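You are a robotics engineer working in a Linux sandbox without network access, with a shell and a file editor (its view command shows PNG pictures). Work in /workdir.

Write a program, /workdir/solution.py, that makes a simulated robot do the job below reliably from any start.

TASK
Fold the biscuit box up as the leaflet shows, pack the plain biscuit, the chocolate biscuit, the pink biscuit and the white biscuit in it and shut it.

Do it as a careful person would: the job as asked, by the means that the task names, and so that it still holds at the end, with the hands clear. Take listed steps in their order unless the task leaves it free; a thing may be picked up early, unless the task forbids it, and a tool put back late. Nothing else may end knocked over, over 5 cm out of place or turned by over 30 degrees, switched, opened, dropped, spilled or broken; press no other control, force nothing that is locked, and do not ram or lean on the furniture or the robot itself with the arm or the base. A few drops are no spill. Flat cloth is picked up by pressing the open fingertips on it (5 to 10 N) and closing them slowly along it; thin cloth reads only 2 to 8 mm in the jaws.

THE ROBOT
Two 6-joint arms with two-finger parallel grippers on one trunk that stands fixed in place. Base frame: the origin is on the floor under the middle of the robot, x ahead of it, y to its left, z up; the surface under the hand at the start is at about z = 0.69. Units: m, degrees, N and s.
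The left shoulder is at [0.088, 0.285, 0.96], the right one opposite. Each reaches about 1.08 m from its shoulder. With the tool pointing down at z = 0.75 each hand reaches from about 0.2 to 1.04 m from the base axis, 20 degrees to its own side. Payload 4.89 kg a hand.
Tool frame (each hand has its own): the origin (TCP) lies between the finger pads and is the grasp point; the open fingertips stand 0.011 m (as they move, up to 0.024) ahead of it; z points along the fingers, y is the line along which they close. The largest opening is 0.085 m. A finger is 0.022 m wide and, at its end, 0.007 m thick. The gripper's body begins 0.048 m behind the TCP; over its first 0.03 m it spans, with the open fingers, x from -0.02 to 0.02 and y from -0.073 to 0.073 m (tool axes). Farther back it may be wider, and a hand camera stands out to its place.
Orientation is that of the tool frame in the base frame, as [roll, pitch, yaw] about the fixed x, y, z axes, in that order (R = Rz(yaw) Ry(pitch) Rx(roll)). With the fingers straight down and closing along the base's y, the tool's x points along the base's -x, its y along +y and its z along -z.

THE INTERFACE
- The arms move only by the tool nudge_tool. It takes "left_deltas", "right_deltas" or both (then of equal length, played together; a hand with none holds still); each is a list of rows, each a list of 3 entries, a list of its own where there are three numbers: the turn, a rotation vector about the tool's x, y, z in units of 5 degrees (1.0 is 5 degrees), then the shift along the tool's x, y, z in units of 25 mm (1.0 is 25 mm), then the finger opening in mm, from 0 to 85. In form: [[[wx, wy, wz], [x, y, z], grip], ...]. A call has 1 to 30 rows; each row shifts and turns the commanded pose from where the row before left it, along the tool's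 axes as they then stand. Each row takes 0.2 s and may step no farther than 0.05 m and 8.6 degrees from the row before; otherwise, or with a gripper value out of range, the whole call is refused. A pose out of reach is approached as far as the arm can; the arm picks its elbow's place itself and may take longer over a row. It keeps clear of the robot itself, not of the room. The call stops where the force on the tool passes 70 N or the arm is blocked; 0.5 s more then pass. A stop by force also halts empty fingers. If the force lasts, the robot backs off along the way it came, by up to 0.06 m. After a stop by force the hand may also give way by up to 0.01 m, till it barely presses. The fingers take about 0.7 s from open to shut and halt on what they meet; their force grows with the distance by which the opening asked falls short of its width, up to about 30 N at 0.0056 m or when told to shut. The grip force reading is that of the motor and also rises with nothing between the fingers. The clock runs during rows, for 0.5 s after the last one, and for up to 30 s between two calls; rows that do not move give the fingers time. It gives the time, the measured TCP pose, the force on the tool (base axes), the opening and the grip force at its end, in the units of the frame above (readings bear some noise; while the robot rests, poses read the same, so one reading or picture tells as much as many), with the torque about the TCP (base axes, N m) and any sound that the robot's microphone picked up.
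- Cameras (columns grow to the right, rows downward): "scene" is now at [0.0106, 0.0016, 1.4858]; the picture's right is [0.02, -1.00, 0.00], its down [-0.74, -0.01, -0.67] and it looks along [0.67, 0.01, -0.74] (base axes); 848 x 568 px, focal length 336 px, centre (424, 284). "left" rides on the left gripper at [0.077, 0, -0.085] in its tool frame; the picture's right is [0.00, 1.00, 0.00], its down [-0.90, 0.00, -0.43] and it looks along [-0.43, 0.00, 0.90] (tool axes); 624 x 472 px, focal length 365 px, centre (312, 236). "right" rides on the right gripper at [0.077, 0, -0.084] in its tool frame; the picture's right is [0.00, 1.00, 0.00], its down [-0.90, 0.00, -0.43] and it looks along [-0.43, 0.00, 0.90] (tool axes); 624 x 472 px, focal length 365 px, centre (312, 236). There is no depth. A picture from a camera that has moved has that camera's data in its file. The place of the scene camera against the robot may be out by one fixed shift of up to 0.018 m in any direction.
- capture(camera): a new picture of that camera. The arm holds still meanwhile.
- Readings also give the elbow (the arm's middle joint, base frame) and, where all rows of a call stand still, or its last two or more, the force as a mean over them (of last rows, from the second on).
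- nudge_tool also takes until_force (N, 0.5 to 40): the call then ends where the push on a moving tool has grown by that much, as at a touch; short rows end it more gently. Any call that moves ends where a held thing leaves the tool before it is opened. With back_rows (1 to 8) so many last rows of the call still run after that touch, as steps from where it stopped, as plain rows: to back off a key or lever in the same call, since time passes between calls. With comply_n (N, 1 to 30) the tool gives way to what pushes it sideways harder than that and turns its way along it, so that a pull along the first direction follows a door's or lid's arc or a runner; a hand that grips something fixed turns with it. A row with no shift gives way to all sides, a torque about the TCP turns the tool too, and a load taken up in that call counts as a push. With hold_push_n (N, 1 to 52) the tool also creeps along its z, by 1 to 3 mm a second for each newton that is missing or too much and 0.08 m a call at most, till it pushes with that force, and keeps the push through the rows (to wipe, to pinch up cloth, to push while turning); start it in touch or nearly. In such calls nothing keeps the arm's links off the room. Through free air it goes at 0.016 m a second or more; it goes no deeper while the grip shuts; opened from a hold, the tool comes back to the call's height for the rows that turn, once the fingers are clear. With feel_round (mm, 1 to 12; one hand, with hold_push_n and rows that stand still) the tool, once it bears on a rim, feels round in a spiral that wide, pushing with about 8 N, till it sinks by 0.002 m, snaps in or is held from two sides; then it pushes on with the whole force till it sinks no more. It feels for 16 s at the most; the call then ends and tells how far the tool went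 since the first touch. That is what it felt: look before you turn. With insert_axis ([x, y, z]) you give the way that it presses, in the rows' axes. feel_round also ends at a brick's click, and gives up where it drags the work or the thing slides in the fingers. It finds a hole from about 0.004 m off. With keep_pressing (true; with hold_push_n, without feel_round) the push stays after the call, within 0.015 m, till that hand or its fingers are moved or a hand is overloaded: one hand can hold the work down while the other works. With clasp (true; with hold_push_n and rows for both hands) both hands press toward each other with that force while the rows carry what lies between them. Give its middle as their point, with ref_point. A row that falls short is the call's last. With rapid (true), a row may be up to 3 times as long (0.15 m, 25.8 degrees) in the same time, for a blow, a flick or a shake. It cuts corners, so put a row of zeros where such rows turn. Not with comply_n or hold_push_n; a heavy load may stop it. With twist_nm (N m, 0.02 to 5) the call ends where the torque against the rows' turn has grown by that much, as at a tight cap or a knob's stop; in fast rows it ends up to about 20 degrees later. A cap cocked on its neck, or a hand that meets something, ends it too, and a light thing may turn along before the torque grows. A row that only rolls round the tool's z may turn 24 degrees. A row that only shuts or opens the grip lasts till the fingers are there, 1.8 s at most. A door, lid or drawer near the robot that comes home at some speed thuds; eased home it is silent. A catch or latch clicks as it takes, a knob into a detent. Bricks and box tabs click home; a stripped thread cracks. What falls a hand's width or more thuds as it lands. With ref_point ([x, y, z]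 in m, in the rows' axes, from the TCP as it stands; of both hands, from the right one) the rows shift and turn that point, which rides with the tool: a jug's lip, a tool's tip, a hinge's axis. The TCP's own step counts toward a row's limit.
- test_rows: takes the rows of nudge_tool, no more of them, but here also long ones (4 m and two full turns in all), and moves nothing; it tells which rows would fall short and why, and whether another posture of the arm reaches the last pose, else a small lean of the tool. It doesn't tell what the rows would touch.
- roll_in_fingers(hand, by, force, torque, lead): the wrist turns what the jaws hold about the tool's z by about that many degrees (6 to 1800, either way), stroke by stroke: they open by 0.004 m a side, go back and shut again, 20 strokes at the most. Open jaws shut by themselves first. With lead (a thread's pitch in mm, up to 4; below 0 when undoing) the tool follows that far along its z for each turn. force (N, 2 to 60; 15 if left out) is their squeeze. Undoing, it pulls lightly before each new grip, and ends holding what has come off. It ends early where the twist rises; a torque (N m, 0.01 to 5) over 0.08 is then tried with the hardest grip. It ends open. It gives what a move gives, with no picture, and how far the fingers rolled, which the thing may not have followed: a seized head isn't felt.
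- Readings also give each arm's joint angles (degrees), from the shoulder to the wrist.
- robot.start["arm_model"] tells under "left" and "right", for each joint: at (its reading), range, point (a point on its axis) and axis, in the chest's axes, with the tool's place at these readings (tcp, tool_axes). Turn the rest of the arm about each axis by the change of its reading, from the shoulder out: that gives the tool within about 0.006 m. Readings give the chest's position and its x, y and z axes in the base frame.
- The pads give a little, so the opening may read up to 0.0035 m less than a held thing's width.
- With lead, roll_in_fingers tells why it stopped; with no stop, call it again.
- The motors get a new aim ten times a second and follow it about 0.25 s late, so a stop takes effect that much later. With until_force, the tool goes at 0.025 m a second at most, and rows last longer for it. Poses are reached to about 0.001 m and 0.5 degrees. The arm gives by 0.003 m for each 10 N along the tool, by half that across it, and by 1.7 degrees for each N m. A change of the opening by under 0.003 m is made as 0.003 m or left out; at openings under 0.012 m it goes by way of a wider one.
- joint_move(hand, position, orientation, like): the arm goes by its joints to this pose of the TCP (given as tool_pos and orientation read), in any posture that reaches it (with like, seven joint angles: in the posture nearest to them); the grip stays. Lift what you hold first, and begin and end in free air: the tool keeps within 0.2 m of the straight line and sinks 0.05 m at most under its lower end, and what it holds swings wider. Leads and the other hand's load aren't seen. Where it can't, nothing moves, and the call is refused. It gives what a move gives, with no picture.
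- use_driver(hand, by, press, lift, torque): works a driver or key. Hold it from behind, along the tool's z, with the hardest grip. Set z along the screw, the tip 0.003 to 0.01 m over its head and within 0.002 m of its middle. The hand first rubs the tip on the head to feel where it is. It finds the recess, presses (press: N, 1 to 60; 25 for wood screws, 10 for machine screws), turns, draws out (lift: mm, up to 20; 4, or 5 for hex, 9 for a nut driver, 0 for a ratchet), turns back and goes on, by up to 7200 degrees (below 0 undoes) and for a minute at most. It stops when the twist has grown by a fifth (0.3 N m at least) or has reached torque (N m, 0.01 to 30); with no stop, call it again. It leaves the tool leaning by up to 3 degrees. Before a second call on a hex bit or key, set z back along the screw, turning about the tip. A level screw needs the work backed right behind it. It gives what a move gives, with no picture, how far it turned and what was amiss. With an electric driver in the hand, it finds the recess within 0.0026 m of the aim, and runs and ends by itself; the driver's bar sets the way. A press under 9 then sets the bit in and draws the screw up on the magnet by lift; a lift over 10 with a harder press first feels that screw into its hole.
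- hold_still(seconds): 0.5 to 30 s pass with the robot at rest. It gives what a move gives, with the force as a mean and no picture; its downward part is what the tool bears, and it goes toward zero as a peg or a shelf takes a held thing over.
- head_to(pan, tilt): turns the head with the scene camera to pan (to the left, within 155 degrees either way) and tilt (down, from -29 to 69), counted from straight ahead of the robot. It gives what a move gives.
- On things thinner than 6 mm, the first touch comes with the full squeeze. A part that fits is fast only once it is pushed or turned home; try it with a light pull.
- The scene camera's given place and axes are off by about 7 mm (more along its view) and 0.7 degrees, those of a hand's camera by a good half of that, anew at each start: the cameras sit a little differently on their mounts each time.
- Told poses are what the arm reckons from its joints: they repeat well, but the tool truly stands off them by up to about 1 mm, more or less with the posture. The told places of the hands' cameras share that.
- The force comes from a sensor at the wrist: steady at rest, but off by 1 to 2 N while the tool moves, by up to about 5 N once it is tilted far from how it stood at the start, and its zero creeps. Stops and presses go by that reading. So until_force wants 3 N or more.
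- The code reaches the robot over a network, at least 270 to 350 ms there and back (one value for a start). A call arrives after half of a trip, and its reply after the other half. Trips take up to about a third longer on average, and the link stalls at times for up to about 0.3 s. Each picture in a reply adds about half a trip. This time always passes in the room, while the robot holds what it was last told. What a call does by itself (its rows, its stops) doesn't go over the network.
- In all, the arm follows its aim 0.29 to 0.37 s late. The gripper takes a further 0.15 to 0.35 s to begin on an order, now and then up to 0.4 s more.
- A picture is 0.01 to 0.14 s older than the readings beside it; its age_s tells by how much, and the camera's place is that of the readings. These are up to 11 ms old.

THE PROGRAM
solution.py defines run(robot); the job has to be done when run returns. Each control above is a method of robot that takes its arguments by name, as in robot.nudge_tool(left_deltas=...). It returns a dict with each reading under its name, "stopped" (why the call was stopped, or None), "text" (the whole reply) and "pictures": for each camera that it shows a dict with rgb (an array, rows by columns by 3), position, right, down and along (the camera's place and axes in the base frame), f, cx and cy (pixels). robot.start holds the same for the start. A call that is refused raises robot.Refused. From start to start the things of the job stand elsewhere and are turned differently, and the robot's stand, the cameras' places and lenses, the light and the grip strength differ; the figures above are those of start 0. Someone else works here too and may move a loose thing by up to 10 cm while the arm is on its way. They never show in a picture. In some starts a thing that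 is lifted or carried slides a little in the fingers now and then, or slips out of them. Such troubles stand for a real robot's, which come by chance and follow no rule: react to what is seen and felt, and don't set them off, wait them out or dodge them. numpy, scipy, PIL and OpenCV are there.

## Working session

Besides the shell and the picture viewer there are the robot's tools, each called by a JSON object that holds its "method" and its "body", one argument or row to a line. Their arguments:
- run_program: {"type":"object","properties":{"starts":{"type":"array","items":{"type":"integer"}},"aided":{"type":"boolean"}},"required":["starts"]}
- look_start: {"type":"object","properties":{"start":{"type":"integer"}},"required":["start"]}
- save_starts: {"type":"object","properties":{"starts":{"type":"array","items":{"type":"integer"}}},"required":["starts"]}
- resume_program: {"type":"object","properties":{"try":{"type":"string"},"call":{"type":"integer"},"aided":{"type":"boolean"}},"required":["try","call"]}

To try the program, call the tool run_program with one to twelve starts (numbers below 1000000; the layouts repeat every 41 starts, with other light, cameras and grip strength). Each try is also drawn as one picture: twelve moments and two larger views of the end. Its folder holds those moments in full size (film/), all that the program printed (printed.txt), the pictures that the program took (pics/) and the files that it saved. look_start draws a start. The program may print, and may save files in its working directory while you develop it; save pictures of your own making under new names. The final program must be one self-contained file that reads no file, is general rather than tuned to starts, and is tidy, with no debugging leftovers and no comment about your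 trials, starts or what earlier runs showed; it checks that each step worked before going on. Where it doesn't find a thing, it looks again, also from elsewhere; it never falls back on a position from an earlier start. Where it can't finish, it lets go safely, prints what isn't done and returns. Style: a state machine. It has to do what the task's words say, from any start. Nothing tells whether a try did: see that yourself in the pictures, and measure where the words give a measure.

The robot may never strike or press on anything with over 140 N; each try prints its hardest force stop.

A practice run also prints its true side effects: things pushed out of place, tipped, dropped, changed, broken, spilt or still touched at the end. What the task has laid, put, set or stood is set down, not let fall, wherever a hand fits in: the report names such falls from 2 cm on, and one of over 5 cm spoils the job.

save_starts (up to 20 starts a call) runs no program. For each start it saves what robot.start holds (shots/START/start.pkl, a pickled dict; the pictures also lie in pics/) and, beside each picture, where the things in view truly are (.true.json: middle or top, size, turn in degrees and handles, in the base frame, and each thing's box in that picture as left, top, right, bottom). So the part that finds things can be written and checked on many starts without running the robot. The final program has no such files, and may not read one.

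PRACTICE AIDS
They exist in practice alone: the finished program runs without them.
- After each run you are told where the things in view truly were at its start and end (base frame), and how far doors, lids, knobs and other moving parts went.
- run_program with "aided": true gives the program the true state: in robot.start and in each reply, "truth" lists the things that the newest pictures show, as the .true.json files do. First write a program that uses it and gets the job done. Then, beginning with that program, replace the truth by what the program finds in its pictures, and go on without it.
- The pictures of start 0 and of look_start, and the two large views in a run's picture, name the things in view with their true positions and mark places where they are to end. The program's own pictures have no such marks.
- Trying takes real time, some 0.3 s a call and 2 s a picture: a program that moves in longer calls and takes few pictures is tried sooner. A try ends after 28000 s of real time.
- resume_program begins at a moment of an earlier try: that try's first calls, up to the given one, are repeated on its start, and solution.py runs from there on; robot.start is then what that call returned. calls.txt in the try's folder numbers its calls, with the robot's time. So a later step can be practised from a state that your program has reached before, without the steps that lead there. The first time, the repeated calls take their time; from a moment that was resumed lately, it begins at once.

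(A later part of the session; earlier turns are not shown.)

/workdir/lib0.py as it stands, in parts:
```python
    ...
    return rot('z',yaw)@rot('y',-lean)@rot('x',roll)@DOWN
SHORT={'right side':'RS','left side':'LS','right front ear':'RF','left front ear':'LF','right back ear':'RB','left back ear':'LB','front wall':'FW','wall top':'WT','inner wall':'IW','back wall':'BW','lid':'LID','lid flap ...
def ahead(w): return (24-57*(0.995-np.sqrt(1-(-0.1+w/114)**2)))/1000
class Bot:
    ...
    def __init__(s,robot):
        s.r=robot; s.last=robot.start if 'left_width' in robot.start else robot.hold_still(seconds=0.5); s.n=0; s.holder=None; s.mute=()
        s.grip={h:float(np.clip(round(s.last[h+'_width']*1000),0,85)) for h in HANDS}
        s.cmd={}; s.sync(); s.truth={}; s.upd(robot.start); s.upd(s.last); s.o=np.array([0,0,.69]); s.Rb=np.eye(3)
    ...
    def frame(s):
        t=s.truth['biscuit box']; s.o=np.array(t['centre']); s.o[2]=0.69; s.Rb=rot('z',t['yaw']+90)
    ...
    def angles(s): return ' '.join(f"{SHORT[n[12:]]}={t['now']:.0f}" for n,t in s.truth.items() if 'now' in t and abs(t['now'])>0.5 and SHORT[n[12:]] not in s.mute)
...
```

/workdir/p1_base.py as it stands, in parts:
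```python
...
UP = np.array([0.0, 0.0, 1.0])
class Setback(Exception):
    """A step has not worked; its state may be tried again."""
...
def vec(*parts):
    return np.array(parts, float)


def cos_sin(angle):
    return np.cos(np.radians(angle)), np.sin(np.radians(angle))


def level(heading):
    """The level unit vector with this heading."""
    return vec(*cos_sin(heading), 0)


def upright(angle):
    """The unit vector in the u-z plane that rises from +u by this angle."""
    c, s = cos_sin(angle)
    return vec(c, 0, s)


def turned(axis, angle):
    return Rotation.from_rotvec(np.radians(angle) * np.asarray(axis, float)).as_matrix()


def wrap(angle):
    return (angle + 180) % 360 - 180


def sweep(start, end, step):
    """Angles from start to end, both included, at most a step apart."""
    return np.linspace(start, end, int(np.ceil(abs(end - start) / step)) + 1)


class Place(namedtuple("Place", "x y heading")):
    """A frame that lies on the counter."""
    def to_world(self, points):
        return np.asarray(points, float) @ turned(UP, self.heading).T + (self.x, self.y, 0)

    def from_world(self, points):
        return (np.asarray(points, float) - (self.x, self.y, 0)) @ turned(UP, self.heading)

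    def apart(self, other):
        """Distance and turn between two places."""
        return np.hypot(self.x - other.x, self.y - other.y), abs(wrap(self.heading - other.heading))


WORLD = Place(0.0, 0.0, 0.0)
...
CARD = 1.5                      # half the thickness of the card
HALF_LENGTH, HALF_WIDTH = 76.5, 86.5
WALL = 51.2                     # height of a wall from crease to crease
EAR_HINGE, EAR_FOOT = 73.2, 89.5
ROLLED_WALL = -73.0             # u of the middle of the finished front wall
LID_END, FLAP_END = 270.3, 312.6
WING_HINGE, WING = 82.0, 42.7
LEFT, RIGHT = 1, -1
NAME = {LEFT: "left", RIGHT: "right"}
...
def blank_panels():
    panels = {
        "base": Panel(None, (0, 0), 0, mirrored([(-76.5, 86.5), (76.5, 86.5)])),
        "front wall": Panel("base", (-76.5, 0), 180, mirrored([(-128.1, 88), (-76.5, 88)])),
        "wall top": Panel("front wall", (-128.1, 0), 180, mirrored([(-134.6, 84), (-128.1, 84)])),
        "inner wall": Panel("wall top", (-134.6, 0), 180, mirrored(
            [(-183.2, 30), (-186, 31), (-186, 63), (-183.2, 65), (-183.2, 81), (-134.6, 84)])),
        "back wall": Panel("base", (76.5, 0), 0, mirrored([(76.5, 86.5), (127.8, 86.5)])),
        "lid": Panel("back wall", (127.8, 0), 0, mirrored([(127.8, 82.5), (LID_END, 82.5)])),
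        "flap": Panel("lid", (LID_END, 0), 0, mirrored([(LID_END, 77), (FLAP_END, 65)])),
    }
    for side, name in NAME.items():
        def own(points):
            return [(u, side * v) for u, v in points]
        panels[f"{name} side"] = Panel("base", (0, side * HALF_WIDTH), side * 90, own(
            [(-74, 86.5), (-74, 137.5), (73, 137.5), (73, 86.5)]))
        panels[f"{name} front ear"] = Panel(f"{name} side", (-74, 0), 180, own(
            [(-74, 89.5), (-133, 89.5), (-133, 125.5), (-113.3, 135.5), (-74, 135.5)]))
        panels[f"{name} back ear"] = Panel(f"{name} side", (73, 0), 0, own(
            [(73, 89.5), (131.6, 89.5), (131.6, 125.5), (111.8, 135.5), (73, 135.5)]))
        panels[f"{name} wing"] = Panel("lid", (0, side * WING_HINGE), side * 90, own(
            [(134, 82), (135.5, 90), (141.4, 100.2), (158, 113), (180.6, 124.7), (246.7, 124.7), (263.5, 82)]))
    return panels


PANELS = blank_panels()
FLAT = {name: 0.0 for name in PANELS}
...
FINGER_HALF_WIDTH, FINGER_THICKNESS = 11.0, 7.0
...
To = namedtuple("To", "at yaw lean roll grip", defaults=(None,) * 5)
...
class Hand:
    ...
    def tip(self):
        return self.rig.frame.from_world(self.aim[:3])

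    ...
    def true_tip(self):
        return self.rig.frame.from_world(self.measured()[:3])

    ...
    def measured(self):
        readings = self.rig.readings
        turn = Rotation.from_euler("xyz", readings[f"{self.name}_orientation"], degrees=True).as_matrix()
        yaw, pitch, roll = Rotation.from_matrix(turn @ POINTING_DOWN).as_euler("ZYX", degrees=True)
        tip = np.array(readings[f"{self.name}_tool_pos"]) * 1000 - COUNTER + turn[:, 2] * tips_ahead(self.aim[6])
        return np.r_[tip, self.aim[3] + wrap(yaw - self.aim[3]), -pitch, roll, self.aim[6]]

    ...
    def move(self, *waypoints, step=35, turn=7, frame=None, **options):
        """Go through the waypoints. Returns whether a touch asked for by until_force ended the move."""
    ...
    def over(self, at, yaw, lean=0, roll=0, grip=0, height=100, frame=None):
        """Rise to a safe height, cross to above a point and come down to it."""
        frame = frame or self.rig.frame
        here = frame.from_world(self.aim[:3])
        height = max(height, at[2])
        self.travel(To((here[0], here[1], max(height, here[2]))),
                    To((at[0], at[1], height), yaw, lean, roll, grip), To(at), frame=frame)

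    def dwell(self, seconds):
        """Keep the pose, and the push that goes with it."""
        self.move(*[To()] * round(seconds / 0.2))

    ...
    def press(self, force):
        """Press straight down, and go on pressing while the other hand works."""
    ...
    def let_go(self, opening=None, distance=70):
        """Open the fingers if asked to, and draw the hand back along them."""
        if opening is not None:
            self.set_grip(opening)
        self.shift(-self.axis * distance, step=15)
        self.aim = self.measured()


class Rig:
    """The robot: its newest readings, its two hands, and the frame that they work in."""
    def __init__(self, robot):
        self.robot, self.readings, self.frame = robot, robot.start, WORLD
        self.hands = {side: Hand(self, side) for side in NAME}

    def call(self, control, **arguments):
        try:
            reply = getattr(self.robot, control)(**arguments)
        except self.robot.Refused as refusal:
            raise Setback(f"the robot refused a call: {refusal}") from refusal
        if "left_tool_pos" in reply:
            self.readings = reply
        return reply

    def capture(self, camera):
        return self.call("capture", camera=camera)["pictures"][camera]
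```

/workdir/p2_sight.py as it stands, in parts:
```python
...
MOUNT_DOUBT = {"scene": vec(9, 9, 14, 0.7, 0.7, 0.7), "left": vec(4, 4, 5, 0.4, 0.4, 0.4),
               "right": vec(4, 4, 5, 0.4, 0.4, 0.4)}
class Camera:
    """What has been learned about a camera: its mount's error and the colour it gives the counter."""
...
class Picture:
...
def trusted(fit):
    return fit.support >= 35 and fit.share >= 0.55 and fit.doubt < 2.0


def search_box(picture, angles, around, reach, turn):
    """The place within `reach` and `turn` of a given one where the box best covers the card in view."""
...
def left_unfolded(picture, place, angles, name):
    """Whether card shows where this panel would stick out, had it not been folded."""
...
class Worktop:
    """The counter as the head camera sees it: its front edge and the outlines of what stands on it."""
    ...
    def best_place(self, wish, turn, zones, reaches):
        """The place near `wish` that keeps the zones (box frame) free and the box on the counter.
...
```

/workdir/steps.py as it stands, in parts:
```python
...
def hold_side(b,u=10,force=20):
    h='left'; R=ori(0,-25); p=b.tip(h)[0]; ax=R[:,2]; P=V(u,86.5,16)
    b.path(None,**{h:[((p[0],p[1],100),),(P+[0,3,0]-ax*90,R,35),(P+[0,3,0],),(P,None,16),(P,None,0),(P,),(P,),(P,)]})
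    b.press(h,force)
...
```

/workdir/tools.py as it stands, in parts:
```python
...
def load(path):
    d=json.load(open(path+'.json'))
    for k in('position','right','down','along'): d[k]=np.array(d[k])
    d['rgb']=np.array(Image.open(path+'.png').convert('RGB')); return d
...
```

```bash
cd /workdir && cat > p3_job.py <<'E'


# ---------------------------------------------------------------------------- the job

# Where the box is wanted for folding its body, and for the lid: the wish, the zones that must be
# free (u0, u1, v0, v1) and the points that each arm must reach.
BODY_STATION = (Place(640, -160, 0), 10,
                [(-150, 150, -185, 180), (130, 320, -135, 135), (-225, -130, -95, 95)],
                [(LEFT, (120, 118), 0, 910), (LEFT, (0, 58), 0, 905), (LEFT, (25, 86), 0, 900),
                 (RIGHT, (-287, 0), 320, 900)])
LID_STATION = (Place(630, -100, -90), 15,
               [(-115, 130, -100, 100), (130, 280, -175, 175), (270, 360, -90, 90)],
               [(LEFT, (-29, 36), 0, 905), (LEFT, (0, 0), 0, 905), (LEFT, (42, -62), 0, 900),
                (RIGHT, (232, -160), 380, 900), (RIGHT, (232, 160), 0, 890)])
SLOTS = [(31, 36), (-27, -36), (31, -36), (-27, 36)]
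TRIES = 4


class State(Enum):
    """The steps in their order, each with what it gets done."""
    SURVEY = "finding the blank"
    ALIGN = "bringing the blank within reach of both hands"
    SIDES = "folding the sides up"
    EARS = "folding the ears in"
    FRONT_WALL = "folding the front wall up"
    INNER_WALL = "rolling the inner wall over into its slots"
    TURN = "turning the box"
    BACK_WALL = "folding the back wall up"
    WINGS = "folding the lid's wings in"
    FLAP = "folding the lid's flap in"
    PACK = "packing the biscuits"
    SHUT = "shutting the lid"


class Job:
    def __init__(self, robot):
        self.rig = Rig(robot)
        self.hands = self.rig.hands
        self.left, self.right = self.hands[LEFT], self.hands[RIGHT]
        self.cameras = {name: Camera(name) for name in MOUNT_DOUBT}
        self.angles = dict(FLAT)
        self.springy = set()
        self.body_station = self.lid_station = None
        self.floor = {side: 0.0 for side in NAME}
        self.tray = None
        self.packed = {}

    # ------------------------------------------------------------------------ looking

    def picture(self, camera):
        return Picture(self.rig.capture(camera), self.cameras[camera])

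    def fit(self, picture, reach=130):
        """Fit the box where it was last seen, and failing that anywhere near."""
        loose = sorted(self.springy)
        fit = fit_box([picture], self.rig.frame, self.angles, loose)
        if not trusted(fit):
            fit = fit_box([picture], search_box(picture, self.angles, self.rig.frame, reach, 36), self.angles, loose)
        return fit

    def locate(self, hand, at, yaw):
        """Find the box from above a point of it while nothing holds it; the frame follows it."""
        for height in (0, 30, -20):
            hand.over(vec(*at) + UP * height, yaw)
            picture = self.picture(hand.name)
            fit = self.fit(picture)
            if trusted(fit):
                distance, turn = fit.place.apart(self.rig.frame)
                self.rig.frame = fit.place
                if distance < 30 and turn < 10:
                    return picture
            else:
                self.park(*self.hands.values())
                fit = self.fit(self.picture("scene"), reach=260)
                if fit.share > 0.5:
                    self.rig.frame = fit.place
        raise Setback("the box is not in sight")

    def locate_held(self, hand, at, yaw):
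        """Measure the place of the box again, now that the other hand holds it."""
        hand.over(at, yaw)
        fit = self.fit(self.picture(hand.name))
        if not trusted(fit):
            raise Setback("the box does not show where it is held")
        distance, turn = fit.place.apart(self.rig.frame)
        self.rig.frame = fit.place
        if distance > 15 or turn > 8:
            raise Setback("the box had moved before it was held")

    def overview(self, hand=None):
        """Find the box with both hands free, and take back the folds that the picture belies."""
        hand = hand or self.right
        self.park(self.hands[-hand.side])
        turned_round = self.rig.frame.heading < -45
        if not turned_round:
            picture = self.locate(hand, (-40, 0, 170), 0)
        else:
            picture = self.locate(hand, (170, -20, 170) if hand is self.right else (0, 0, 150), 90)
        for name in sorted(self.springy):
            if self.angles[name] and left_unfolded(picture, self.rig.frame, self.angles, name):
                self.angles[name] = 0.0
                raise Setback(f"the {name} has not stayed folded")
        return picture

    def calibrate(self, hand):
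        """Learn how the hand's camera sits on its mount, from three views of the flat blank."""
        pictures = [self.locate(hand, (-30, 0, 170), 0)]
        for side in NAME:
            hand.over((20, side * 40, 130), -side * 90)
            pictures.append(self.picture(hand.name))
        fit = fit_box(pictures, self.rig.frame, FLAT, calibrate=True)
        if not trusted(fit) or fit.share < 0.75:
            raise Setback(f"the views of the {hand.name} camera do not agree")
        self.cameras[hand.name].mount, self.rig.frame = fit.mount, fit.place

    # ------------------------------------------------------------------------ handling

    def park(self, *hands):
        for hand in hands:
            spot = vec(460, hand.side * 430, 230)
            if np.linalg.norm(hand.aim[:3] - spot) > 10:
                hand.over(spot, 0, frame=WORLD)

    def withdraw(self):
        """Let go of whatever is held or pressed, and take both hands out of the way."""
        for hand in (self.right, self.left):
            try:
                hand.aim = hand.measured()
                if hand.aim[2] < 140:
                    hand.let_go(max(hand.aim[6], hand.width + 8) if hand.width > 2 else None, 140 - hand.aim[2])
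                self.park(hand)
            except Setback as setback:
                print(f"While withdrawing: {setback}")

    @staticmethod
    def descend(hand, to):
        if hand.move(To(to), step=10, until_force=6):
            raise Setback(f"the {hand.name} hand has met something on its way down")

    def hold_down(self, hand, spot, yaw, lean, force):
        """Pin the card to the counter with the fingertips."""
        hand.over((*spot, 70), yaw, lean)
        self.descend(hand, (*spot, 10))
        hand.press(force)
        if hand.true_tip[2] > 8:
            raise Setback(f"the {hand.name} hand has not come down on flat card")

    def hold_base(self, hand):
        self.hold_down(hand, (0, hand.side * 10), -hand.side * 90, 20, 35)

    def pinch(self, hand, at, yaw, thickness, leaning=(0, 0, 0)):
        """Take an upright wall between the fingers."""
        hand.over(vec(*at[:2], 70) + leaning, yaw, grip=38)
        self.descend(hand, vec(*at) + leaning)
        hand.move(To(at, grip=16), To(grip=0), *[To()] * 4)
        if not thickness - 3.5 < hand.width < thickness + 3:
            raise Setback(f"the {hand.name} hand has not got hold of the wall")

    def take_edge(self, hand, edge, outward, force):
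        """Slide the fingertips along the counter until they press on the card's cut edge."""
        start = hand.force @ outward
        hand.move(To(edge + outward * 8 + UP * (hand.tip[2] - 0.3)), step=3)
        for _ in range(6):
            missing = force - (hand.force @ outward - start)
            if missing < 2:
                return
            hand.shift(-outward * min(5, missing / 2.6), step=2)
        raise Setback(f"the {hand.name} hand has slipped over the card's edge")

    def crease(self, hand, hinge, out, length, yaw, peak, seconds):
        """Lift a flat panel by its edge and fold it over as far as `peak`, so that it takes a set."""
        hinge, outward = vec(*hinge, 0), level(out)

        def beside(reach, height):
            return To(hinge + outward * reach + UP * height)

        def at_edge(angle):
            c, s = cos_sin(angle)
            bite = 4 * np.clip((60 - angle) / 30, 0, 1)
            return beside(length * c + CARD * s + FINGER_HALF_WIDTH - bite, max(1, CARD + length * s - 10))

        def on_face(angle):
            c, s = cos_sin(angle)
            return beside((length - 8) * c + CARD * s + FINGER_HALF_WIDTH, CARD + (length - 8) * s - CARD * c)

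        edge, away = hinge + outward * length, length + 19
        hand.over(beside(away, 30).at, yaw)
        self.descend(hand, beside(away, 5).at)
        if hand.move(beside(away, -4), step=2, until_force=3):
            self.floor[hand.side] = hand.tip[2]
        else:
            hand.move(beside(away, self.floor[hand.side]))
        self.take_edge(hand, edge, outward, 15)
        start = hand.tip
        hand.move(*[To(start + length * ((c - 1) * outward + s * UP)) for c, s in map(cos_sin, sweep(4, 28, 4))], step=9)
        hand.move(beside(away, hand.tip[2]), *[beside(away, self.floor[hand.side] + z) for z in (4.5, 1.5, 0.5)])
        self.take_edge(hand, edge - outward * 0.7, outward, 10)
        path = [at_edge(angle) for angle in sweep(15, 85, 5)] + [on_face(angle) for angle in sweep(90, peak, 5)]
        hand.move(*path, step=9)
        hand.dwell(seconds)
        pushing = hand.force
        hand.move(*[on_face(angle) for angle in sweep(peak, 50, 10)], beside(40, 40), beside(40, 70), step=9)
        if np.linalg.norm(pushing - hand.force) < 1.2:
            raise Setback("the panel has slipped off the fingertips")

    def crease_ear(self, hand, end):
        """Sweep an ear in with one finger, and pinch it against its side so that it takes a set."""
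        opening, height = 40, 30

        def beside(along, inward, z=height):
            return end * (EAR_HINGE + along), hand.side * (EAR_FOOT - inward), z

        def contact(angle):
            c, s = cos_sin(angle)
            return 36 * c + CARD * s + FINGER_HALF_WIDTH, 36 * s - CARD * c

        hand.over(beside(40, -50, 75), 0, grip=opening, height=75)
        self.descend(hand, beside(40, -50))
        hand.move(*[To(beside(along, inward - 7 - opening / 2)) for along, inward in map(contact, sweep(0, 90, 10))],
                  step=8)
        (along, inward), astride = contact(147), opening / 2 - 4
        hand.move(To(beside(5, astride)), To(beside(along, astride)),
                  To(beside(along, inward / 2 - 1), grip=inward + 2), step=8)
        hand.dwell(10)
        hand.move(To(beside(along, astride), grip=opening), To(beside(25, astride)), To(beside(25, astride, 75)), step=8)

    def set_angles(self, angles, springy):
        self.angles.update(angles)
        self.springy = self.springy | set(angles) if springy else self.springy - set(angles)

    # ------------------------------------------------------------------------ the states

    def survey(self):
        self.park(self.right, self.left)
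        picture = self.picture("scene")
        place = search_box(picture, FLAT, Place(680, -130, 0), 260, 180)
        fit = fit_box([picture], place, FLAT, calibrate=True, spans=(6, 4, 3, 3))
        if fit.share < 0.6:
            raise Setback("the head camera does not show the blank")
        self.rig.frame = fit.place
        self.calibrate(self.right)
        if fit.place.apart(self.rig.frame)[0] > 35:
            raise Setback("the blank has moved")
        fit = fit_box([picture], self.rig.frame, FLAT, calibrate=True, place_doubt=(0.5, 0.5, 0.2), spans=(10, 6, 4, 3))
        self.cameras["scene"].mount = fit.mount
        worktop = Worktop(picture, self.rig.frame)
        self.body_station, self.lid_station = worktop.best_place(*BODY_STATION), worktop.best_place(*LID_STATION)
        self.tray = self.rig.frame.to_world((0, 0, 0)) + (0, 280, 0)

    def align(self):
        hand, goal = self.right, self.body_station
        for _ in range(7):
            self.locate(hand, (20, -40, 150), 90)
            distance, turn = self.rig.frame.apart(goal)
            if distance < 10 and turn < 3:
                self.park(hand)
                return self.calibrate(self.left)
            hand.over((30, 0, 25), 90, grip=70)
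            if not hand.move(To((30, 0, -3)), step=3, until_force=5) or hand.true_tip[2] > 10:
                raise Setback("the fingers have not come down on the blank")
            hand.shift(-1.5 * UP)
            shift = goal.to_world((30, 0, 0)) - self.rig.frame.to_world((30, 0, 0))
            turn = np.clip(1.8 * wrap(goal.heading - self.rig.frame.heading), -50, 50)
            hand.move(To(hand.aim[:3] + 1.1 * shift, hand.aim[3] + turn), step=10, turn=2.5, frame=WORLD)
            hand.let_go(distance=30)
            self.rig.frame = goal
        raise Setback("the blank does not follow the fingers")

    def sides(self):
        for side in (RIGHT, LEFT):
            name, worker, holder = f"{NAME[side]} side", self.hands[side], self.hands[-side]
            if not self.angles[name]:
                self.overview(holder)
                self.hold_base(holder)
                self.locate_held(worker, (0, side * 140, 110), -side * 90)
                self.crease(worker, (0, side * HALF_WIDTH), side * 90, WALL, -side * 90, 141, 10)
                self.set_angles({name: 82}, springy=True)
                holder.let_go()
        self.overview()

    def ears(self):
        for side in (LEFT, RIGHT):
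            worker, holder = self.hands[side], self.hands[-side]
            ends = {end: name for end, name in ((-1, f"{NAME[side]} front ear"), (1, f"{NAME[side]} back ear"))
                    if not self.angles[name]}
            if ends:
                self.overview(holder)
                self.hold_base(holder)
                self.locate_held(worker, (0, side * 140, 130), -side * 90)
                for end, name in ends.items():
                    self.crease_ear(worker, end)
                    self.set_angles({name: 88}, springy=True)
                holder.let_go()
        self.overview()

    def hold_left_side(self):
        self.park(self.right)
        self.pinch(self.left, (25, HALF_WIDTH, 16), -180, 2 * CARD, leaning=(0, 3, 0))
        self.angles["left side"] = 90

    def front_wall(self):
        hand, reach = self.right, 105.5

        def at_edge(angle):
            c, s = cos_sin(angle)
            return To((-HALF_LENGTH - reach * c - 9, 0, CARD + reach * s - 15))

        def on_inner_wall(angle):
            c, s = cos_sin(angle)
            hinge = vec(-HALF_LENGTH + 6.7 * min(1, angle / 90 - 1), 0, 52.5)
            return To(hinge + 38 * vec(-c, 0, s) - vec(s, 0, c) * (CARD + FINGER_THICKNESS * abs(s)))

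        self.overview()
        self.hold_left_side()
        self.locate_held(hand, (-110, -90, 140), 90)
        grasp, pivot = self.left.tip, vec(HALF_LENGTH, 0, 0)
        hand.over((-215, 0, 25), 90)
        self.left.move(To(pivot + turned((0, 1, 0), 11) @ (grasp - pivot), lean=11), turn=3)
        if not hand.move(To((-176, 0, 25)), step=3, until_force=2.5):
            raise Setback("the front panel has not come up")
        self.left.move(To(grasp, lean=0), turn=3)
        self.left.press(20)
        hand.move(*map(at_edge, sweep(22, 90, 5)), *map(on_inner_wall, sweep(95, 225, 5)), step=12)
        hand.dwell(5)
        hand.move(*map(on_inner_wall, sweep(225, 135, 15)), To((-120, 0, 110)), step=15)

    def inner_wall(self):
        hand = self.right

        def pinching(inner_tip, roll, opening=None):
            across = upright(roll)
            opening = opening or (inner_tip[0] + 78) / across[0]
            return To(inner_tip - across * opening / 2, 90, 0, -roll, opening)

        def raising(angle):
            outer_tip = vec(-HALF_LENGTH, 0, CARD) + turned((0, 1, 0), angle - 90) @ (-CARD, 0, 24)
            return pinching(outer_tip + 75 * upright(50), 50, 75)

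        def tucking(angle):
            (c, s), reach = cos_sin(angle), np.interp(angle, (200, 240), (34, 46))
            return pinching(vec(-69.8 - reach * c - CARD * s, 0, 52.5 + reach * s - CARD * c),
                            np.interp(angle, (180, 245), (45, 0)))

        first = raising(50)
        hand.move(first._replace(at=first.at + (-50, 0, 45)), To(first.at + (-30, 0, 15)))
        hand.move(*map(raising, sweep(50, 90, 5)), step=8)
        hand.move(*map(tucking, (180, 190, 200, 210, 220, 230, 240, 245, 250)), step=5, turn=5)
        hand.move(To((-68, 0, 13), grip=14), To((-73, 0, 15), grip=0), *[To()] * 8, step=2)
        if hand.width > 11.5:
            raise Setback("the inner wall has not come down against the front wall")
        hand.let_go(30, 55)
        hand.move(To((-72, 0, 66), grip=0), To(), To(), To((-72, 0, 58)))
        hand.move(To((-72, 0, 42)), step=1.5, until_force=24)
        seat = hand.true_tip[2]
        hand.let_go(distance=40)
        if seat > 56.5:
            raise Setback("the tabs have not gone into their slots")
        self.set_angles({name: 90 for name in PANELS if name.endswith(("side", "ear"))}, springy=False)
        self.set_angles({"front wall": 90, "wall top": 90, "inner wall": 90}, springy=False)
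        self.left.let_go(35)

    def hold_front_wall(self):
        self.pinch(self.left, (ROLLED_WALL, 0, 22), 90, 10)

    def turn(self):
        hand, goal = self.left, self.lid_station
        for _ in range(3):
            self.overview(hand)
            start = self.rig.frame
            distance, turn = start.apart(goal)
            if distance < 12 and turn < 4:
                return
            self.hold_front_wall()
            grasp = hand.tip + 0.7 * UP
            places = [Place(*place) for place in np.linspace(start, goal, int(turn / 4) + 2)]
            hand.move(*[To(place.to_world(grasp), place.heading + 90) for place in places], step=15, turn=4, frame=WORLD)
            self.rig.frame = goal
            hand.shift(-0.7 * UP)
            hand.let_go(35)
        raise Setback("the box does not follow the hand")

    def back_wall(self):
        hand, reach = self.right, FLAP_END - HALF_LENGTH

        def at_edge(angle):
            return To(vec(HALF_LENGTH + 9, 0, CARD - 15) + reach * upright(angle))

        def on_lid(angle):
            c, s = cos_sin(angle)
            return To((HALF_LENGTH + 150 * c - 9 * s, 0, CARD + 150 * s + 6))

        self.overview(self.left)
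        self.hold_front_wall()
        self.locate_held(hand, (200, -30, 150), 90)
        grasp, pivot = self.left.tip, vec(-78, 0, 0)
        hand.over((340, 0, 65), 90)
        self.left.move(To(pivot + turned((0, 1, 0), -13) @ (grasp - pivot), roll=-13), turn=3)
        if not hand.move(To((295, 0, 65)), step=3, until_force=2.5):
            raise Setback("the lid has not come up")
        self.left.move(To(grasp, roll=0), turn=3)
        hand.move(*map(at_edge, sweep(22, 98, 4)), step=20)
        hand.move(*map(at_edge, sweep(94, 30, 4)), To((310, 0, 220)), To((150, 0, 220)), step=25)
        hand.move(*map(on_lid, sweep(60, 0, 10)), step=15)
        hand.press(15)
        self.rig.call("hold_still", seconds=10)
        self.left.let_go(35)
        hand.let_go()

    def hold_lid(self):
        self.overview()
        self.park(self.right)
        self.hold_down(self.left, (145, 0), 30, 35, 40)

    def wings(self):
        for side in (LEFT, RIGHT):
            name = f"{NAME[side]} wing"
            if not self.angles[name]:
                if not self.left.pressing:
                    self.hold_lid()
                self.locate_held(self.right, (240, -30, 150), 90)
                self.crease(self.right, (232, side * WING_HINGE), side * 90, WING, 90, 158, 10)
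                self.set_angles({name: 92}, springy=True)

    def flap(self):
        if not self.left.pressing:
            self.hold_lid()
        self.locate_held(self.right, (240, -30, 150), 90)
        self.crease(self.right, (LID_END, 0), 0, FLAP_END - LID_END, 180, 105, 1)
        self.set_angles({"flap": 57}, springy=True)
        self.left.let_go()
        self.overview()

    def pack(self):
        raise SystemExit

    def shut(self):
        raise SystemExit

    # ------------------------------------------------------------------------ the machine

    def run(self, state=State.SURVEY):
        order = list(State)
        setbacks = dict.fromkeys(order, 0)
        while state:
            try:
                self.step(state)
                state = next(iter(order[order.index(state) + 1:]), None)
            except Setback as setback:
                print(f"Setback while {state.value}: {setback}")
                self.withdraw()
                setbacks[state] += 1
                if setbacks[state] >= TRIES:
                    print("Not done: " + "; ".join(step.value for step in order[order.index(state):]))
                    return
        self.park(self.right, self.left)
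        print("The biscuits are packed and the box is shut.")

    def step(self, state):
        getattr(self, state.name.lower())()


def run(robot):
    Job(robot).run()
E
cat > mk.sh <<'E'
#!/bin/bash
cd /workdir; cat p1_base.py p2_sight.py p3_job.py > job.py; python3 -m pyflakes job.py 2>/dev/null; python3 -c "import job"
E
chmod +x mk.sh
cat > dev.py <<'E'
"""dev wrapper: logs every call against the truth, pickles the job at each state"""
import sys, os, pickle, inspect, importlib, traceback, time
sys.path.insert(0,'/workdir')
import numpy as np
import job as J
SHORT={'right side':'RS','left side':'LS','right front ear':'RF','left front ear':'LF','right back ear':'RB','left back ear':'LB','front wall':'FW','wall top':'WT','inner wall':'IW','back wall':'BW','lid':'LID','lid flap':'FL','right lid wing':'RW','left lid wing':'LW'}
f=lambda v,k=0:'('+','.join(f'{x:.{k}f}' for x in v)+')'
class D: n=0; truth={}; ang={}; out=None; box=None; job=None; bis={}; t=0
def log(*a): print(*a,file=D.out,flush=True)
def where():
    fr=[x for x in inspect.stack(0) if x.filename.endswith('job.py') and isinstance(x.frame.f_locals.get('self'),J.Job) and x.function not in('run','step','picture')]
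    return '<'.join(f'{x.function}:{x.lineno}' for x in fr[:1])
def truth(r):
    ch=[]
    for t in r.get('truth',[]):
        n=t['name']; D.truth[n]=t
        if 'now' in t and n[12:] in SHORT:
            k=SHORT[n[12:]]
            if abs(t['now']-D.ang.get(k,0))>=2: ch.append(f"{k}={t['now']:.0f}"); D.ang[k]=t['now']
        if n=='biscuit box':
            b=np.r_[np.array(t['centre'])*1000-[0,0,690],(t['yaw']+90+180)%360-180,t['tilt']]
            if D.box is None or np.abs(b-D.box).max()>=2: ch.append('box'+f(b)); D.box=b
            D.now=b
        if n.endswith(' biscuit'):
            b=np.r_[np.array(t['centre'])*1000-[0,0,690],t['tilt']]
            if n in D.bis and np.abs(b-D.bis[n]).max()>=2: ch.append(n[:3]+f(np.r_[D.job.rig.frame.from_world(b[:3]),b[3]]))
            if n not in D.bis or np.abs(b-D.bis[n]).max()>=2: D.bis[n]=b
    return ' '.join(ch)
call0=J.Rig.call
def call(self,control,**a):
    D.n+=1; r=call0(self,control,**a); ch=truth(r); D.t=r.get('t',D.t)
    hs=[h for h in self.hands.values() if h.name+'_deltas' in a]
    snd=[l for l in r['text'].split('\n') if 'heard' in l or 'out of reach' in l]
    s=' '.join(f"{h.name[0].upper()}{f(h.true_tip,1)} F{f(h.force,1)} w{h.width:.1f}" for h in hs)
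    log(f'#{D.n}',where(),s or a.get('camera',control),ch,(r.get('stopped') or '')[:60],*snd)
    return r
J.Rig.call=call
fit0=J.fit_box
def fit_box(pictures,place,angles,loose=(),**k):
    r=fit0(pictures,place,angles,loose,**k); e=np.array(r.place)-D.now[[0,1,3]] if D.box is not None else np.array(r.place)
    log('   fit',pictures[0].camera.name,'err',f(e,1),r.support,f'{r.share:.2f} {r.doubt:.1f}',*[f'{n}={r.angles[n]:.0f}' for n in loose],f(r.mount,1) if k.get('calibrate') else '')
    return r
J.fit_box=fit_box
step0=J.Job.step
def step(self,state):
    robot=self.rig.robot; self.rig.robot=None; rd=self.rig.readings; self.rig.readings={k:v for k,v in rd.items() if k!='pictures'}
    pickle.dump((self,{k:getattr(D,k) for k in('n','truth','ang','box','bis')}),open(f'{state.name}.pkl','wb')); self.rig.robot=robot
    log(f'== {state.name} after call {D.n} t={D.t:.0f}',' '.join(f'{k}={v:.0f}' for k,v in D.ang.items()))
    if state.name==D.stop: raise SystemExit
    try: step0(self,state)
    except J.Setback as e:
        log('!! SETBACK',e)
        if D.strict: D.job.picture('scene'); raise SystemExit
        raise
J.Job.step=step
def main(robot,resume=None,stop=None,strict=True,hook=None):
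    D.out=open('log.txt','w'); D.stop=stop; D.strict=strict
    try:
        if resume:
            job,d=pickle.load(open(f'/workdir/runs/{resume[0]}/{resume[1]}.pkl','rb')); job.rig.robot=robot
            for k,v in d.items(): setattr(D,k,v)
            D.now=D.box; D.job=job
            if hook: hook(job)
            job.run(J.State[resume[1]])
        else:
            D.job=job=J.Job(robot); truth(robot.start)
            if hook: hook(job)
            job.run()
    except SystemExit: pass
    except Exception: log(traceback.format_exc())
    log('== END',D.n,f't={D.t:.0f}',' '.join(f'{k}={v:.0f}' for k,v in D.ang.items()))
E
cat > go.sh <<'E'
#!/bin/bash
# go.sh "<args of dev.main>"
cd /workdir; ./mk.sh; cat > solution.py <<EOF
import sys; sys.path.insert(0,'/workdir')
import dev
def run(robot): dev.main(robot,$1)
EOF
E
chmod +x go.sh; ./go.sh "stop='FRONT_WALL'"
```

```text
(no output)
```

{"method": "run_program", "body": {
  "starts": [5],
  "aided": true
}}

```text
start 5: the program ran to its end; ended at 139 s after 72 calls; force stops 0; side effects: none; picture: runs/036_start5/film.png
truly, at the start (base frame, m): biscuit box middle [0.647, -0.064, 0.691], turned -111.0 degrees; plain biscuit middle [0.643, 0.148, 0.708], turned -15.0 degrees; biscuit box inside top [0.648, -0.065, 0.693], turned -111.0 degrees; chocolate biscuit middle [0.664, 0.231, 0.708], turned 35.0 degrees; pink biscuit middle [0.554, 0.174, 0.708], turned 85.0 degrees; white biscuit middle [0.575, 0.256, 0.708], turned 135.0 degrees; biscuit tray middle [0.61, 0.202, 0.694], turned 75.0 degrees; biscuit box right side middle [0.607, -0.169, 0.691], turned to -0.0 degrees (shut 90.0, open 0.0); biscuit box right back ear middle [0.702, -0.205, 0.691], turned to 0.0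 degrees (shut 90.0, open 0.0); biscuit box back wall middle [0.742, -0.1, 0.691], turned to -0.0 degrees (shut 90.0, open 0.0); biscuit box left front ear middle [0.59, 0.077, 0.691], turned to -0.0 degrees (shut 90.0, open 0.0); biscuit box right front ear middle [0.511, -0.132, 0.691], turned to -0.0 degrees (shut 90.0, open 0.0); biscuit box right lid wing middle [0.8, -0.231, 0.691], turned to 0.0 degrees (shut 90.0, open 0.0); biscuit box front wall middle [0.551, -0.028, 0.691], turned to -0.0 degrees (shut 90.0, open 0.0); biscuit box lid middle [0.833, -0.135, 0.691], turned to 0.0 degrees (shut 90.0, open 0.0); box leaflet middle [0.864, 0.302, 0.823], turned -89.0 degrees
truly, at the end (base frame, m): biscuit box middle [0.641, -0.152, 0.692], turned -100.0 degrees; plain biscuit middle [0.643, 0.148, 0.708], turned -15.0 degrees; biscuit box inside top [0.642, -0.152, 0.693], turned -100.0 degrees; chocolate biscuit middle [0.664, 0.231, 0.708], turned 35.0 degrees; pink biscuit middle [0.554, 0.174, 0.708], turned 85.0 degrees; white biscuit middle [0.575, 0.256, 0.708], turned 135.0 degrees; biscuit box back wall middle [0.741, -0.17, 0.692], turned to -0.0 degrees (shut 90.0, open 0.0); biscuit box right side middle [0.621, -0.262, 0.692], turned to 0.0 degrees (shut 90.0, open 0.0); biscuit box left side middle [0.661, -0.041, 0.692], turned to 0.0 degrees (shut 90.0, open 0.0); biscuit box right back ear middle [0.721, -0.28, 0.692], turned to 0.0 degrees (shut 90.0, open 0.0); biscuit box front wall middle [0.54, -0.134, 0.692], turned to 0.0 degrees (shut 90.0, open 0.0); biscuit box left back ear middle [0.761, -0.06, 0.692], turned to 0.0 degrees (shut 90.0, open 0.0); biscuit box wall top middle [0.512, -0.128, 0.692], turned to -0.0 degrees (shut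 90.0, open 0.0); biscuit box lid middle [0.837, -0.187, 0.691], turned to 0.0 degrees (shut 90.0, open 0.0); biscuit box right front ear middle [0.52, -0.244, 0.692], turned to 0.0 degrees (shut 90.0, open 0.0); biscuit box left front ear middle [0.56, -0.023, 0.692], turned to 0.0 degrees (shut 90.0, open 0.0)
truly, parts that move: biscuit box right side turns from 90 (shut) to 0 (open) degrees: -0 at the start, -0 to -0 on the way, 0 at the end; biscuit box right back ear turns from 90 (shut) to 0 (open) degrees: 0 at the start, 0 to 0 on the way, 0 at the end; biscuit box back wall turns from 90 (shut) to 0 (open) degrees: -0 at the start, -0 to -0 on the way, -0 at the end; biscuit box left front ear turns from 90 (shut) to 0 (open) degrees: -0 at the start, -0 to -0 on the way, 0 at the end; biscuit box right front ear turns from 90 (shut) to 0 (open) degrees: -0 at the start, -0 to -0 on the way, 0 at the end; biscuit box right lid wing turns from 90 (shut) to 0 (open) degrees: 0 at the start, 0 to 0 on the way, 0 at the end; biscuit box front wall turns from 90 (shut) to 0 (open) degrees: -0 at the start, -0 to -0 on the way, 0 at the end; biscuit box lid turns from 90 (shut) to 0 (open) degrees: 0 at the start, 0 to 0 on the way, 0 at the end
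```

```bash
cd /workdir && cat runs/036_start5/log.txt | cut -c1-170; cat runs/036_start5/printed.txt; tail -1 runs/036_start5/calls.txt
```

```text
== SURVEY after call 0 t=0 
#1 park:770 R(459.7,-430.5,242.8) F(0.2,1.0,-0.2) w0.0  
#2 park:770 L(459.5,429.7,243.1) F(0.2,-0.5,-0.2) w0.0  
#3 survey:883 scene  
   fit scene err (-2.4,0.7,0.3) 324 1.00 12.2 (0.0,2.1,10.5,-0.2,0.1,-0.1)
#4 locate:712 R(-30.1,0.0,169.3) F(-0.1,0.4,-0.7) w0.0  
#5 locate:713 right  
   fit right err (2.4,-3.4,0.2) 160 0.89 0.3 
#6 calibrate:757 R(20.2,40.1,128.8) F(-0.6,0.3,-0.3) w0.0  
#7 calibrate:758 right  
#8 calibrate:757 R(20.4,-39.8,128.9) F(-0.2,0.6,-1.1) w0.0  
#9 calibrate:758 right  
   fit right err (-1.0,1.2,-0.1) 607 0.99 0.7 (2.1,-3.3,-2.8,0.1,0.1,0.2)
   fit scene err (-1.0,1.2,-0.0) 324 1.00 0.5 (-2.1,1.2,11.7,-0.2,0.2,0.2)
== ALIGN after call 9 t=23 
#10 locate:712 R(20.1,-39.8,149.3) F(0.1,1.2,-0.6) w0.0  
#11 locate:713 right  
   fit right err (-0.8,1.2,-0.1) 255 0.99 0.2 
#12 align:906 R(29.9,0.4,16.5) F(0.1,0.9,-0.5) w69.9  
#13 align:907 R(30.2,0.3,3.8) F(0.4,1.5,0.8) w69.9  stopped in row 10 (right hand): the force on the tool change
#14 align:909 R(29.6,0.2,3.3) F(-0.6,1.0,4.5) w70.5  
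#15 align:912 R(59.4,-89.2,3.5) F(-0.4,2.5,3.8) w70.5 box(642,-124,1,-15,0) 
#16 align:913 R(59.3,-90.1,31.4) F(0.4,0.7,0.0) w69.9  
#17 locate:712 R(20.7,-40.4,158.6) F(0.8,0.9,-0.3) w0.0  
#18 locate:713 right  
   fit right err (-11.4,-28.0,8.7) 30 0.12 1.9 
   fit right err (0.1,0.5,0.2) 221 0.99 0.2 
#19 locate:712 R(20.5,-40.5,180.5) F(-0.1,0.7,-0.7) w0.0  
#20 locate:713 right  
   fit right err (-0.2,0.6,0.2) 267 0.97 0.2 
#21 align:906 R(30.2,-0.2,17.2) F(-0.3,1.3,-0.3) w70.9  
#22 align:907 R(30.2,-0.4,3.3) F(1.3,0.2,0.4) w70.9  stopped in row 10 (right hand): the force on the tool change
#23 align:909 R(30.2,-0.5,3.1) F(0.3,-0.4,4.2) w70.9  
#24 align:912 R(37.1,-30.8,3.0) F(-0.4,3.2,3.4) w70.9 box(642,-141,1,-12,0) 
#25 align:913 R(37.1,-31.6,31.6) F(0.2,0.7,-0.8) w70.9  
#26 locate:712 R(20.9,-39.4,158.3) F(0.4,1.6,-0.8) w0.0  
#27 locate:713 right  
   fit right err (-11.2,-11.8,11.7) 20 0.08 0.8 
   fit right err (-0.3,1.4,-0.1) 229 0.99 0.2 
#28 locate:712 R(20.9,-39.7,180.6) F(0.6,0.1,-0.1) w0.0  
#29 locate:713 right  
   fit right err (-0.4,1.5,-0.1) 267 0.96 0.2 
#30 align:906 R(30.1,0.6,17.5) F(0.5,0.5,-0.2) w70.9  
#31 align:907 R(30.2,0.5,3.0) F(0.8,0.8,0.1) w70.9  stopped in row 10 (right hand): the force on the tool change
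#32 align:909 R(30.2,0.5,2.9) F(-0.0,0.5,3.8) w70.9  
#33 align:912 R(32.3,-13.3,3.1) F(0.2,2.5,4.0) w71.2 box(642,-144,1,-11,0) 
#34 align:913 R(32.6,-14.8,31.6) F(1.0,0.7,-1.3) w70.9  
#35 locate:712 R(20.8,-39.1,158.0) F(1.2,1.6,-0.7) w0.0  
#36 locate:713 right  
   fit right err (-10.5,-7.2,8.9) 24 0.09 1.3 
   fit right err (-0.9,1.6,-0.6) 224 0.98 0.2 
#37 locate:712 R(20.2,-38.5,179.6) F(0.6,-0.1,-1.0) w0.0  
#38 locate:712 R(19.9,-40.4,180.7) F(0.5,0.9,-0.4) w0.0  
#39 locate:713 right  
   fit right err (-0.8,1.4,-0.7) 265 0.96 0.2 
#40 align:906 R(30.3,0.4,17.5) F(0.4,0.8,-0.5) w70.9  
#41 align:907 R(30.7,0.1,3.3) F(1.0,0.7,0.6) w70.9  stopped in row 10 (right hand): the force on the tool change
#42 align:909 R(30.6,0.1,3.1) F(0.4,0.3,3.7) w70.9  
#43 align:912 R(32.6,-10.0,3.0) F(-1.0,2.3,3.1) w70.9 box(642,-146,1,-11,0) 
#44 align:913 R(32.6,-11.1,31.3) F(-0.0,1.2,-0.8) w70.9  
#45 locate:712 R(19.8,-40.4,158.3) F(-0.2,0.5,-0.8) w0.0  
#46 locate:713 right  
   fit right err (-11.7,-12.9,12.8) 19 0.07 0.9 
   fit right err (-0.9,1.0,-0.4) 226 0.99 0.2 
#47 locate:712 R(19.7,-40.0,180.3) F(-0.1,0.4,-0.9) w0.0  
#48 locate:713 right  
   fit right err (-0.6,1.1,-0.4) 265 0.97 0.2 
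#49 align:906 R(29.9,-0.1,17.3) F(-0.3,1.2,-0.6) w70.5  
#50 align:907 R(30.0,-0.1,3.3) F(0.3,1.2,-0.5) w70.5  stopped in row 10 (right hand): the force on the tool change
#51 align:909 R(30.1,-0.1,3.1) F(-0.6,0.4,3.3) w70.9  
#52 align:912 R(30.8,-9.1,3.2) F(-1.5,2.2,3.6) w70.9 box(641,-148,1,-11,0) 
#53 align:913 R(31.1,-10.0,31.9) F(0.9,0.7,-1.2) w70.5  
#54 locate:712 R(19.8,-39.5,157.5) F(-0.1,1.1,-0.2) w0.0  
#55 locate:713 right  
   fit right err (-0.2,1.3,-0.1) 226 0.99 0.2 
#56 locate:712 R(19.9,-39.2,179.4) F(0.6,0.7,-0.6) w0.0  
#57 locate:713 right  
   fit right err (0.0,1.2,-0.1) 265 0.96 0.2 
#58 align:906 R(29.6,0.2,16.7) F(0.4,1.1,-0.3) w70.5  
#59 align:907 R(29.8,-0.0,3.3) F(0.1,0.7,0.3) w70.5  stopped in row 10 (right hand): the force on the tool change
#60 align:909 R(29.9,0.0,3.1) F(-0.6,0.1,3.8) w70.9  
#61 align:912 R(31.1,-7.4,3.2) F(0.1,3.5,2.8) w70.9 box(641,-151,1,-10,0) 
#62 align:913 R(30.7,-8.0,31.4) F(0.5,1.2,-1.0) w70.5  
#63 locate:712 R(20.2,-39.8,158.0) F(0.4,1.2,-0.3) w0.0  
#64 locate:713 right  
   fit right err (-0.7,0.7,-0.6) 226 0.99 0.2 
#65 locate:712 R(20.4,-39.7,180.2) F(0.5,0.4,-1.2) w0.0  
#66 locate:713 right  
   fit right err (-0.4,0.6,-0.7) 265 0.97 0.2 
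#67 align:906 R(30.5,-0.2,17.2) F(-0.3,1.7,-0.6) w69.9  
#68 align:907 R(30.7,-0.0,3.3) F(0.1,0.5,0.6) w69.9  stopped in row 10 (right hand): the force on the tool change
#69 align:909 R(30.3,-0.1,3.2) F(-0.5,-0.2,4.7) w69.9  
#70 align:912 R(31.4,-4.2,3.3) F(-0.9,1.7,4.0) w69.9  
#71 align:913 R(31.0,-4.4,31.9) F(0.4,1.2,-0.7) w69.9  
!! SETBACK the blank does not follow the fingers
#72  scene  
== END 72 t=138 
72 138.6 s capture
```

```bash
cd /workdir && python3 - <<'E'
s=open('p3_job.py').read()
a=s.index('    def align(self):'); b=s.index('    def ears(self):')
s=s[:a]+'''    def fold_side(self, side):
        name, worker, holder = f"{NAME[side]} side", self.hands[side], self.hands[-side]
        if not self.angles[name]:
            self.hold_base(holder)
            self.locate_held(worker, (0, side * 140, 110), -side * 90)
            self.crease(worker, (0, side * HALF_WIDTH), side * 90, WALL, -side * 90, 141, 10)
            self.set_angles({name: 82}, springy=True)
            holder.let_go()
        self.overview()

    def right_side(self):
        self.fold_side(RIGHT)

    def align(self):
        self.bring_to(self.body_station, self.right, lambda: self.hold_side(self.right, 0, 0))
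        self.park(self.right)
        self.calibrate(self.left)

    def left_side(self):
        self.fold_side(LEFT)

'''+s[b:]
s=s.replace('''                self.overview(holder)
                self.hold_base(holder)
''','''                self.hold_base(holder)
''')
s=s.replace('''    def hold_base(self, hand):
        self.hold_down(hand, (0, hand.side * 10), -hand.side * 90, 20, 35)
''','''    def hold_base(self, hand):
        self.overview()
        self.park(self.hands[-hand.side])
        self.hold_down(hand, (0, hand.side * 15), -hand.side * 70, 24, 35)
''')
a=s.index('    def hold_left_side(self):'); b=s.index('    def front_wall(self):')
s=s[:a]+s[b:]
s=s.replace('''        self.hold_left_side()
''','''        self.park(hand)
        self.hold_side(self.left, 25, -180)
        self.angles["left side"] = 90
''')
a=s.index('    def hold_front_wall(self):'); b=s.index('    def back_wall(self):')
s=s[:a]+'''    def turn(self):
        self.bring_to(self.lid_station, self.left, self.hold_front_wall)

'''+s[b:]
s=s.replace('''    def take_edge(self''','''    def hold_side(self, hand, along, yaw):
        self.pinch(hand, (along, hand.side * HALF_WIDTH, 16), yaw, 2 * CARD, leaning=(0, hand.side * 3, 0))

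    def hold_front_wall(self):
        self.pinch(self.left, (ROLLED_WALL, 0, 22), 90, 10)

    def bring_to(self, goal, hand, take_hold):
        """Slide the box over the counter by one of its walls."""
        for _ in range(4):
            self.overview(hand)
            start = self.rig.frame
            distance, turn = start.apart(goal)
            if distance < 12 and turn < 4:
                return
            take_hold()
            grasp, yaw = hand.tip + 0.7 * UP, hand.aim[3] - start.heading
            places = [Place(*place) for place in np.linspace(start, goal, int(turn / 4) + 2)]
            hand.move(*[To(place.to_world(grasp), place.heading + yaw) for place in places],
                      step=15, turn=4, frame=WORLD)
            self.rig.frame = goal
            hand.shift(-0.7 * UP)
            hand.let_go(35)
        raise Setback("the box does not follow the hand")

    def take_edge(self''')
s=s.replace('''    ALIGN = "bringing the blank within reach of both hands"
    SIDES = "folding the sides up"
''','''    RIGHT_SIDE = "folding the right side up"
    ALIGN = "bringing the blank within reach of both hands"
    LEFT_SIDE = "folding the left side up"
''')
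s=s.replace('''from three views of the flat blank."""''','''from three views of the blank."""''')
s=s.replace("fit = fit_box(pictures, self.rig.frame, FLAT, calibrate=True)","fit = fit_box(pictures, self.rig.frame, self.angles, sorted(self.springy), calibrate=True)")
# an overview that is still fresh is not repeated
s=s.replace('''        hand = hand or self.right
        self.park(''','''        hand = hand or self.right
        if self.fresh == (hand.side, self.rig.calls):
            return
        self.park(''')
s=s.replace('''has not stayed folded")
        return picture
''','''has not stayed folded")
        self.fresh = hand.side, self.rig.calls
''')
s=s.replace("        self.tray = None\n","        self.fresh = None\n        self.tray = None\n")
open('p3_job.py','w').write(s)
s=open('p1_base.py').read()
s=s.replace("self.robot, self.readings, self.frame = robot, robot.start, WORLD","self.robot, self.readings, self.frame, self.calls = robot, robot.start, WORLD, 0")
s=s.replace('''    def call(self, control, **arguments):
''','''    def call(self, control, **arguments):
        self.calls += 1
''')
open('p1_base.py','w').write(s)
s=open('dev.py').read()
s=s.replace("""    log(f'#{D.n}',where()""","""    if not hs or True: D.poses.append((D.state,where(),tuple(self.frame),[h.measured() for h in self.hands.values()]))
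    log(f'#{D.n}',where()""")
s=s.replace("class D: n=0;","class D: poses=[]; state=''; n=0;").replace("'box','bis')","'box','bis','poses')").replace("    if state.name==D.stop","    D.state=state.name\n    if state.name==D.stop")
s=s.replace("    log('== END'","    pickle.dump(D.poses,open('poses.pkl','wb'))\n    log('== END'")
open('dev.py','w').write(s)
E
./go.sh "stop='TURN'"
```

```text
(no output)
```

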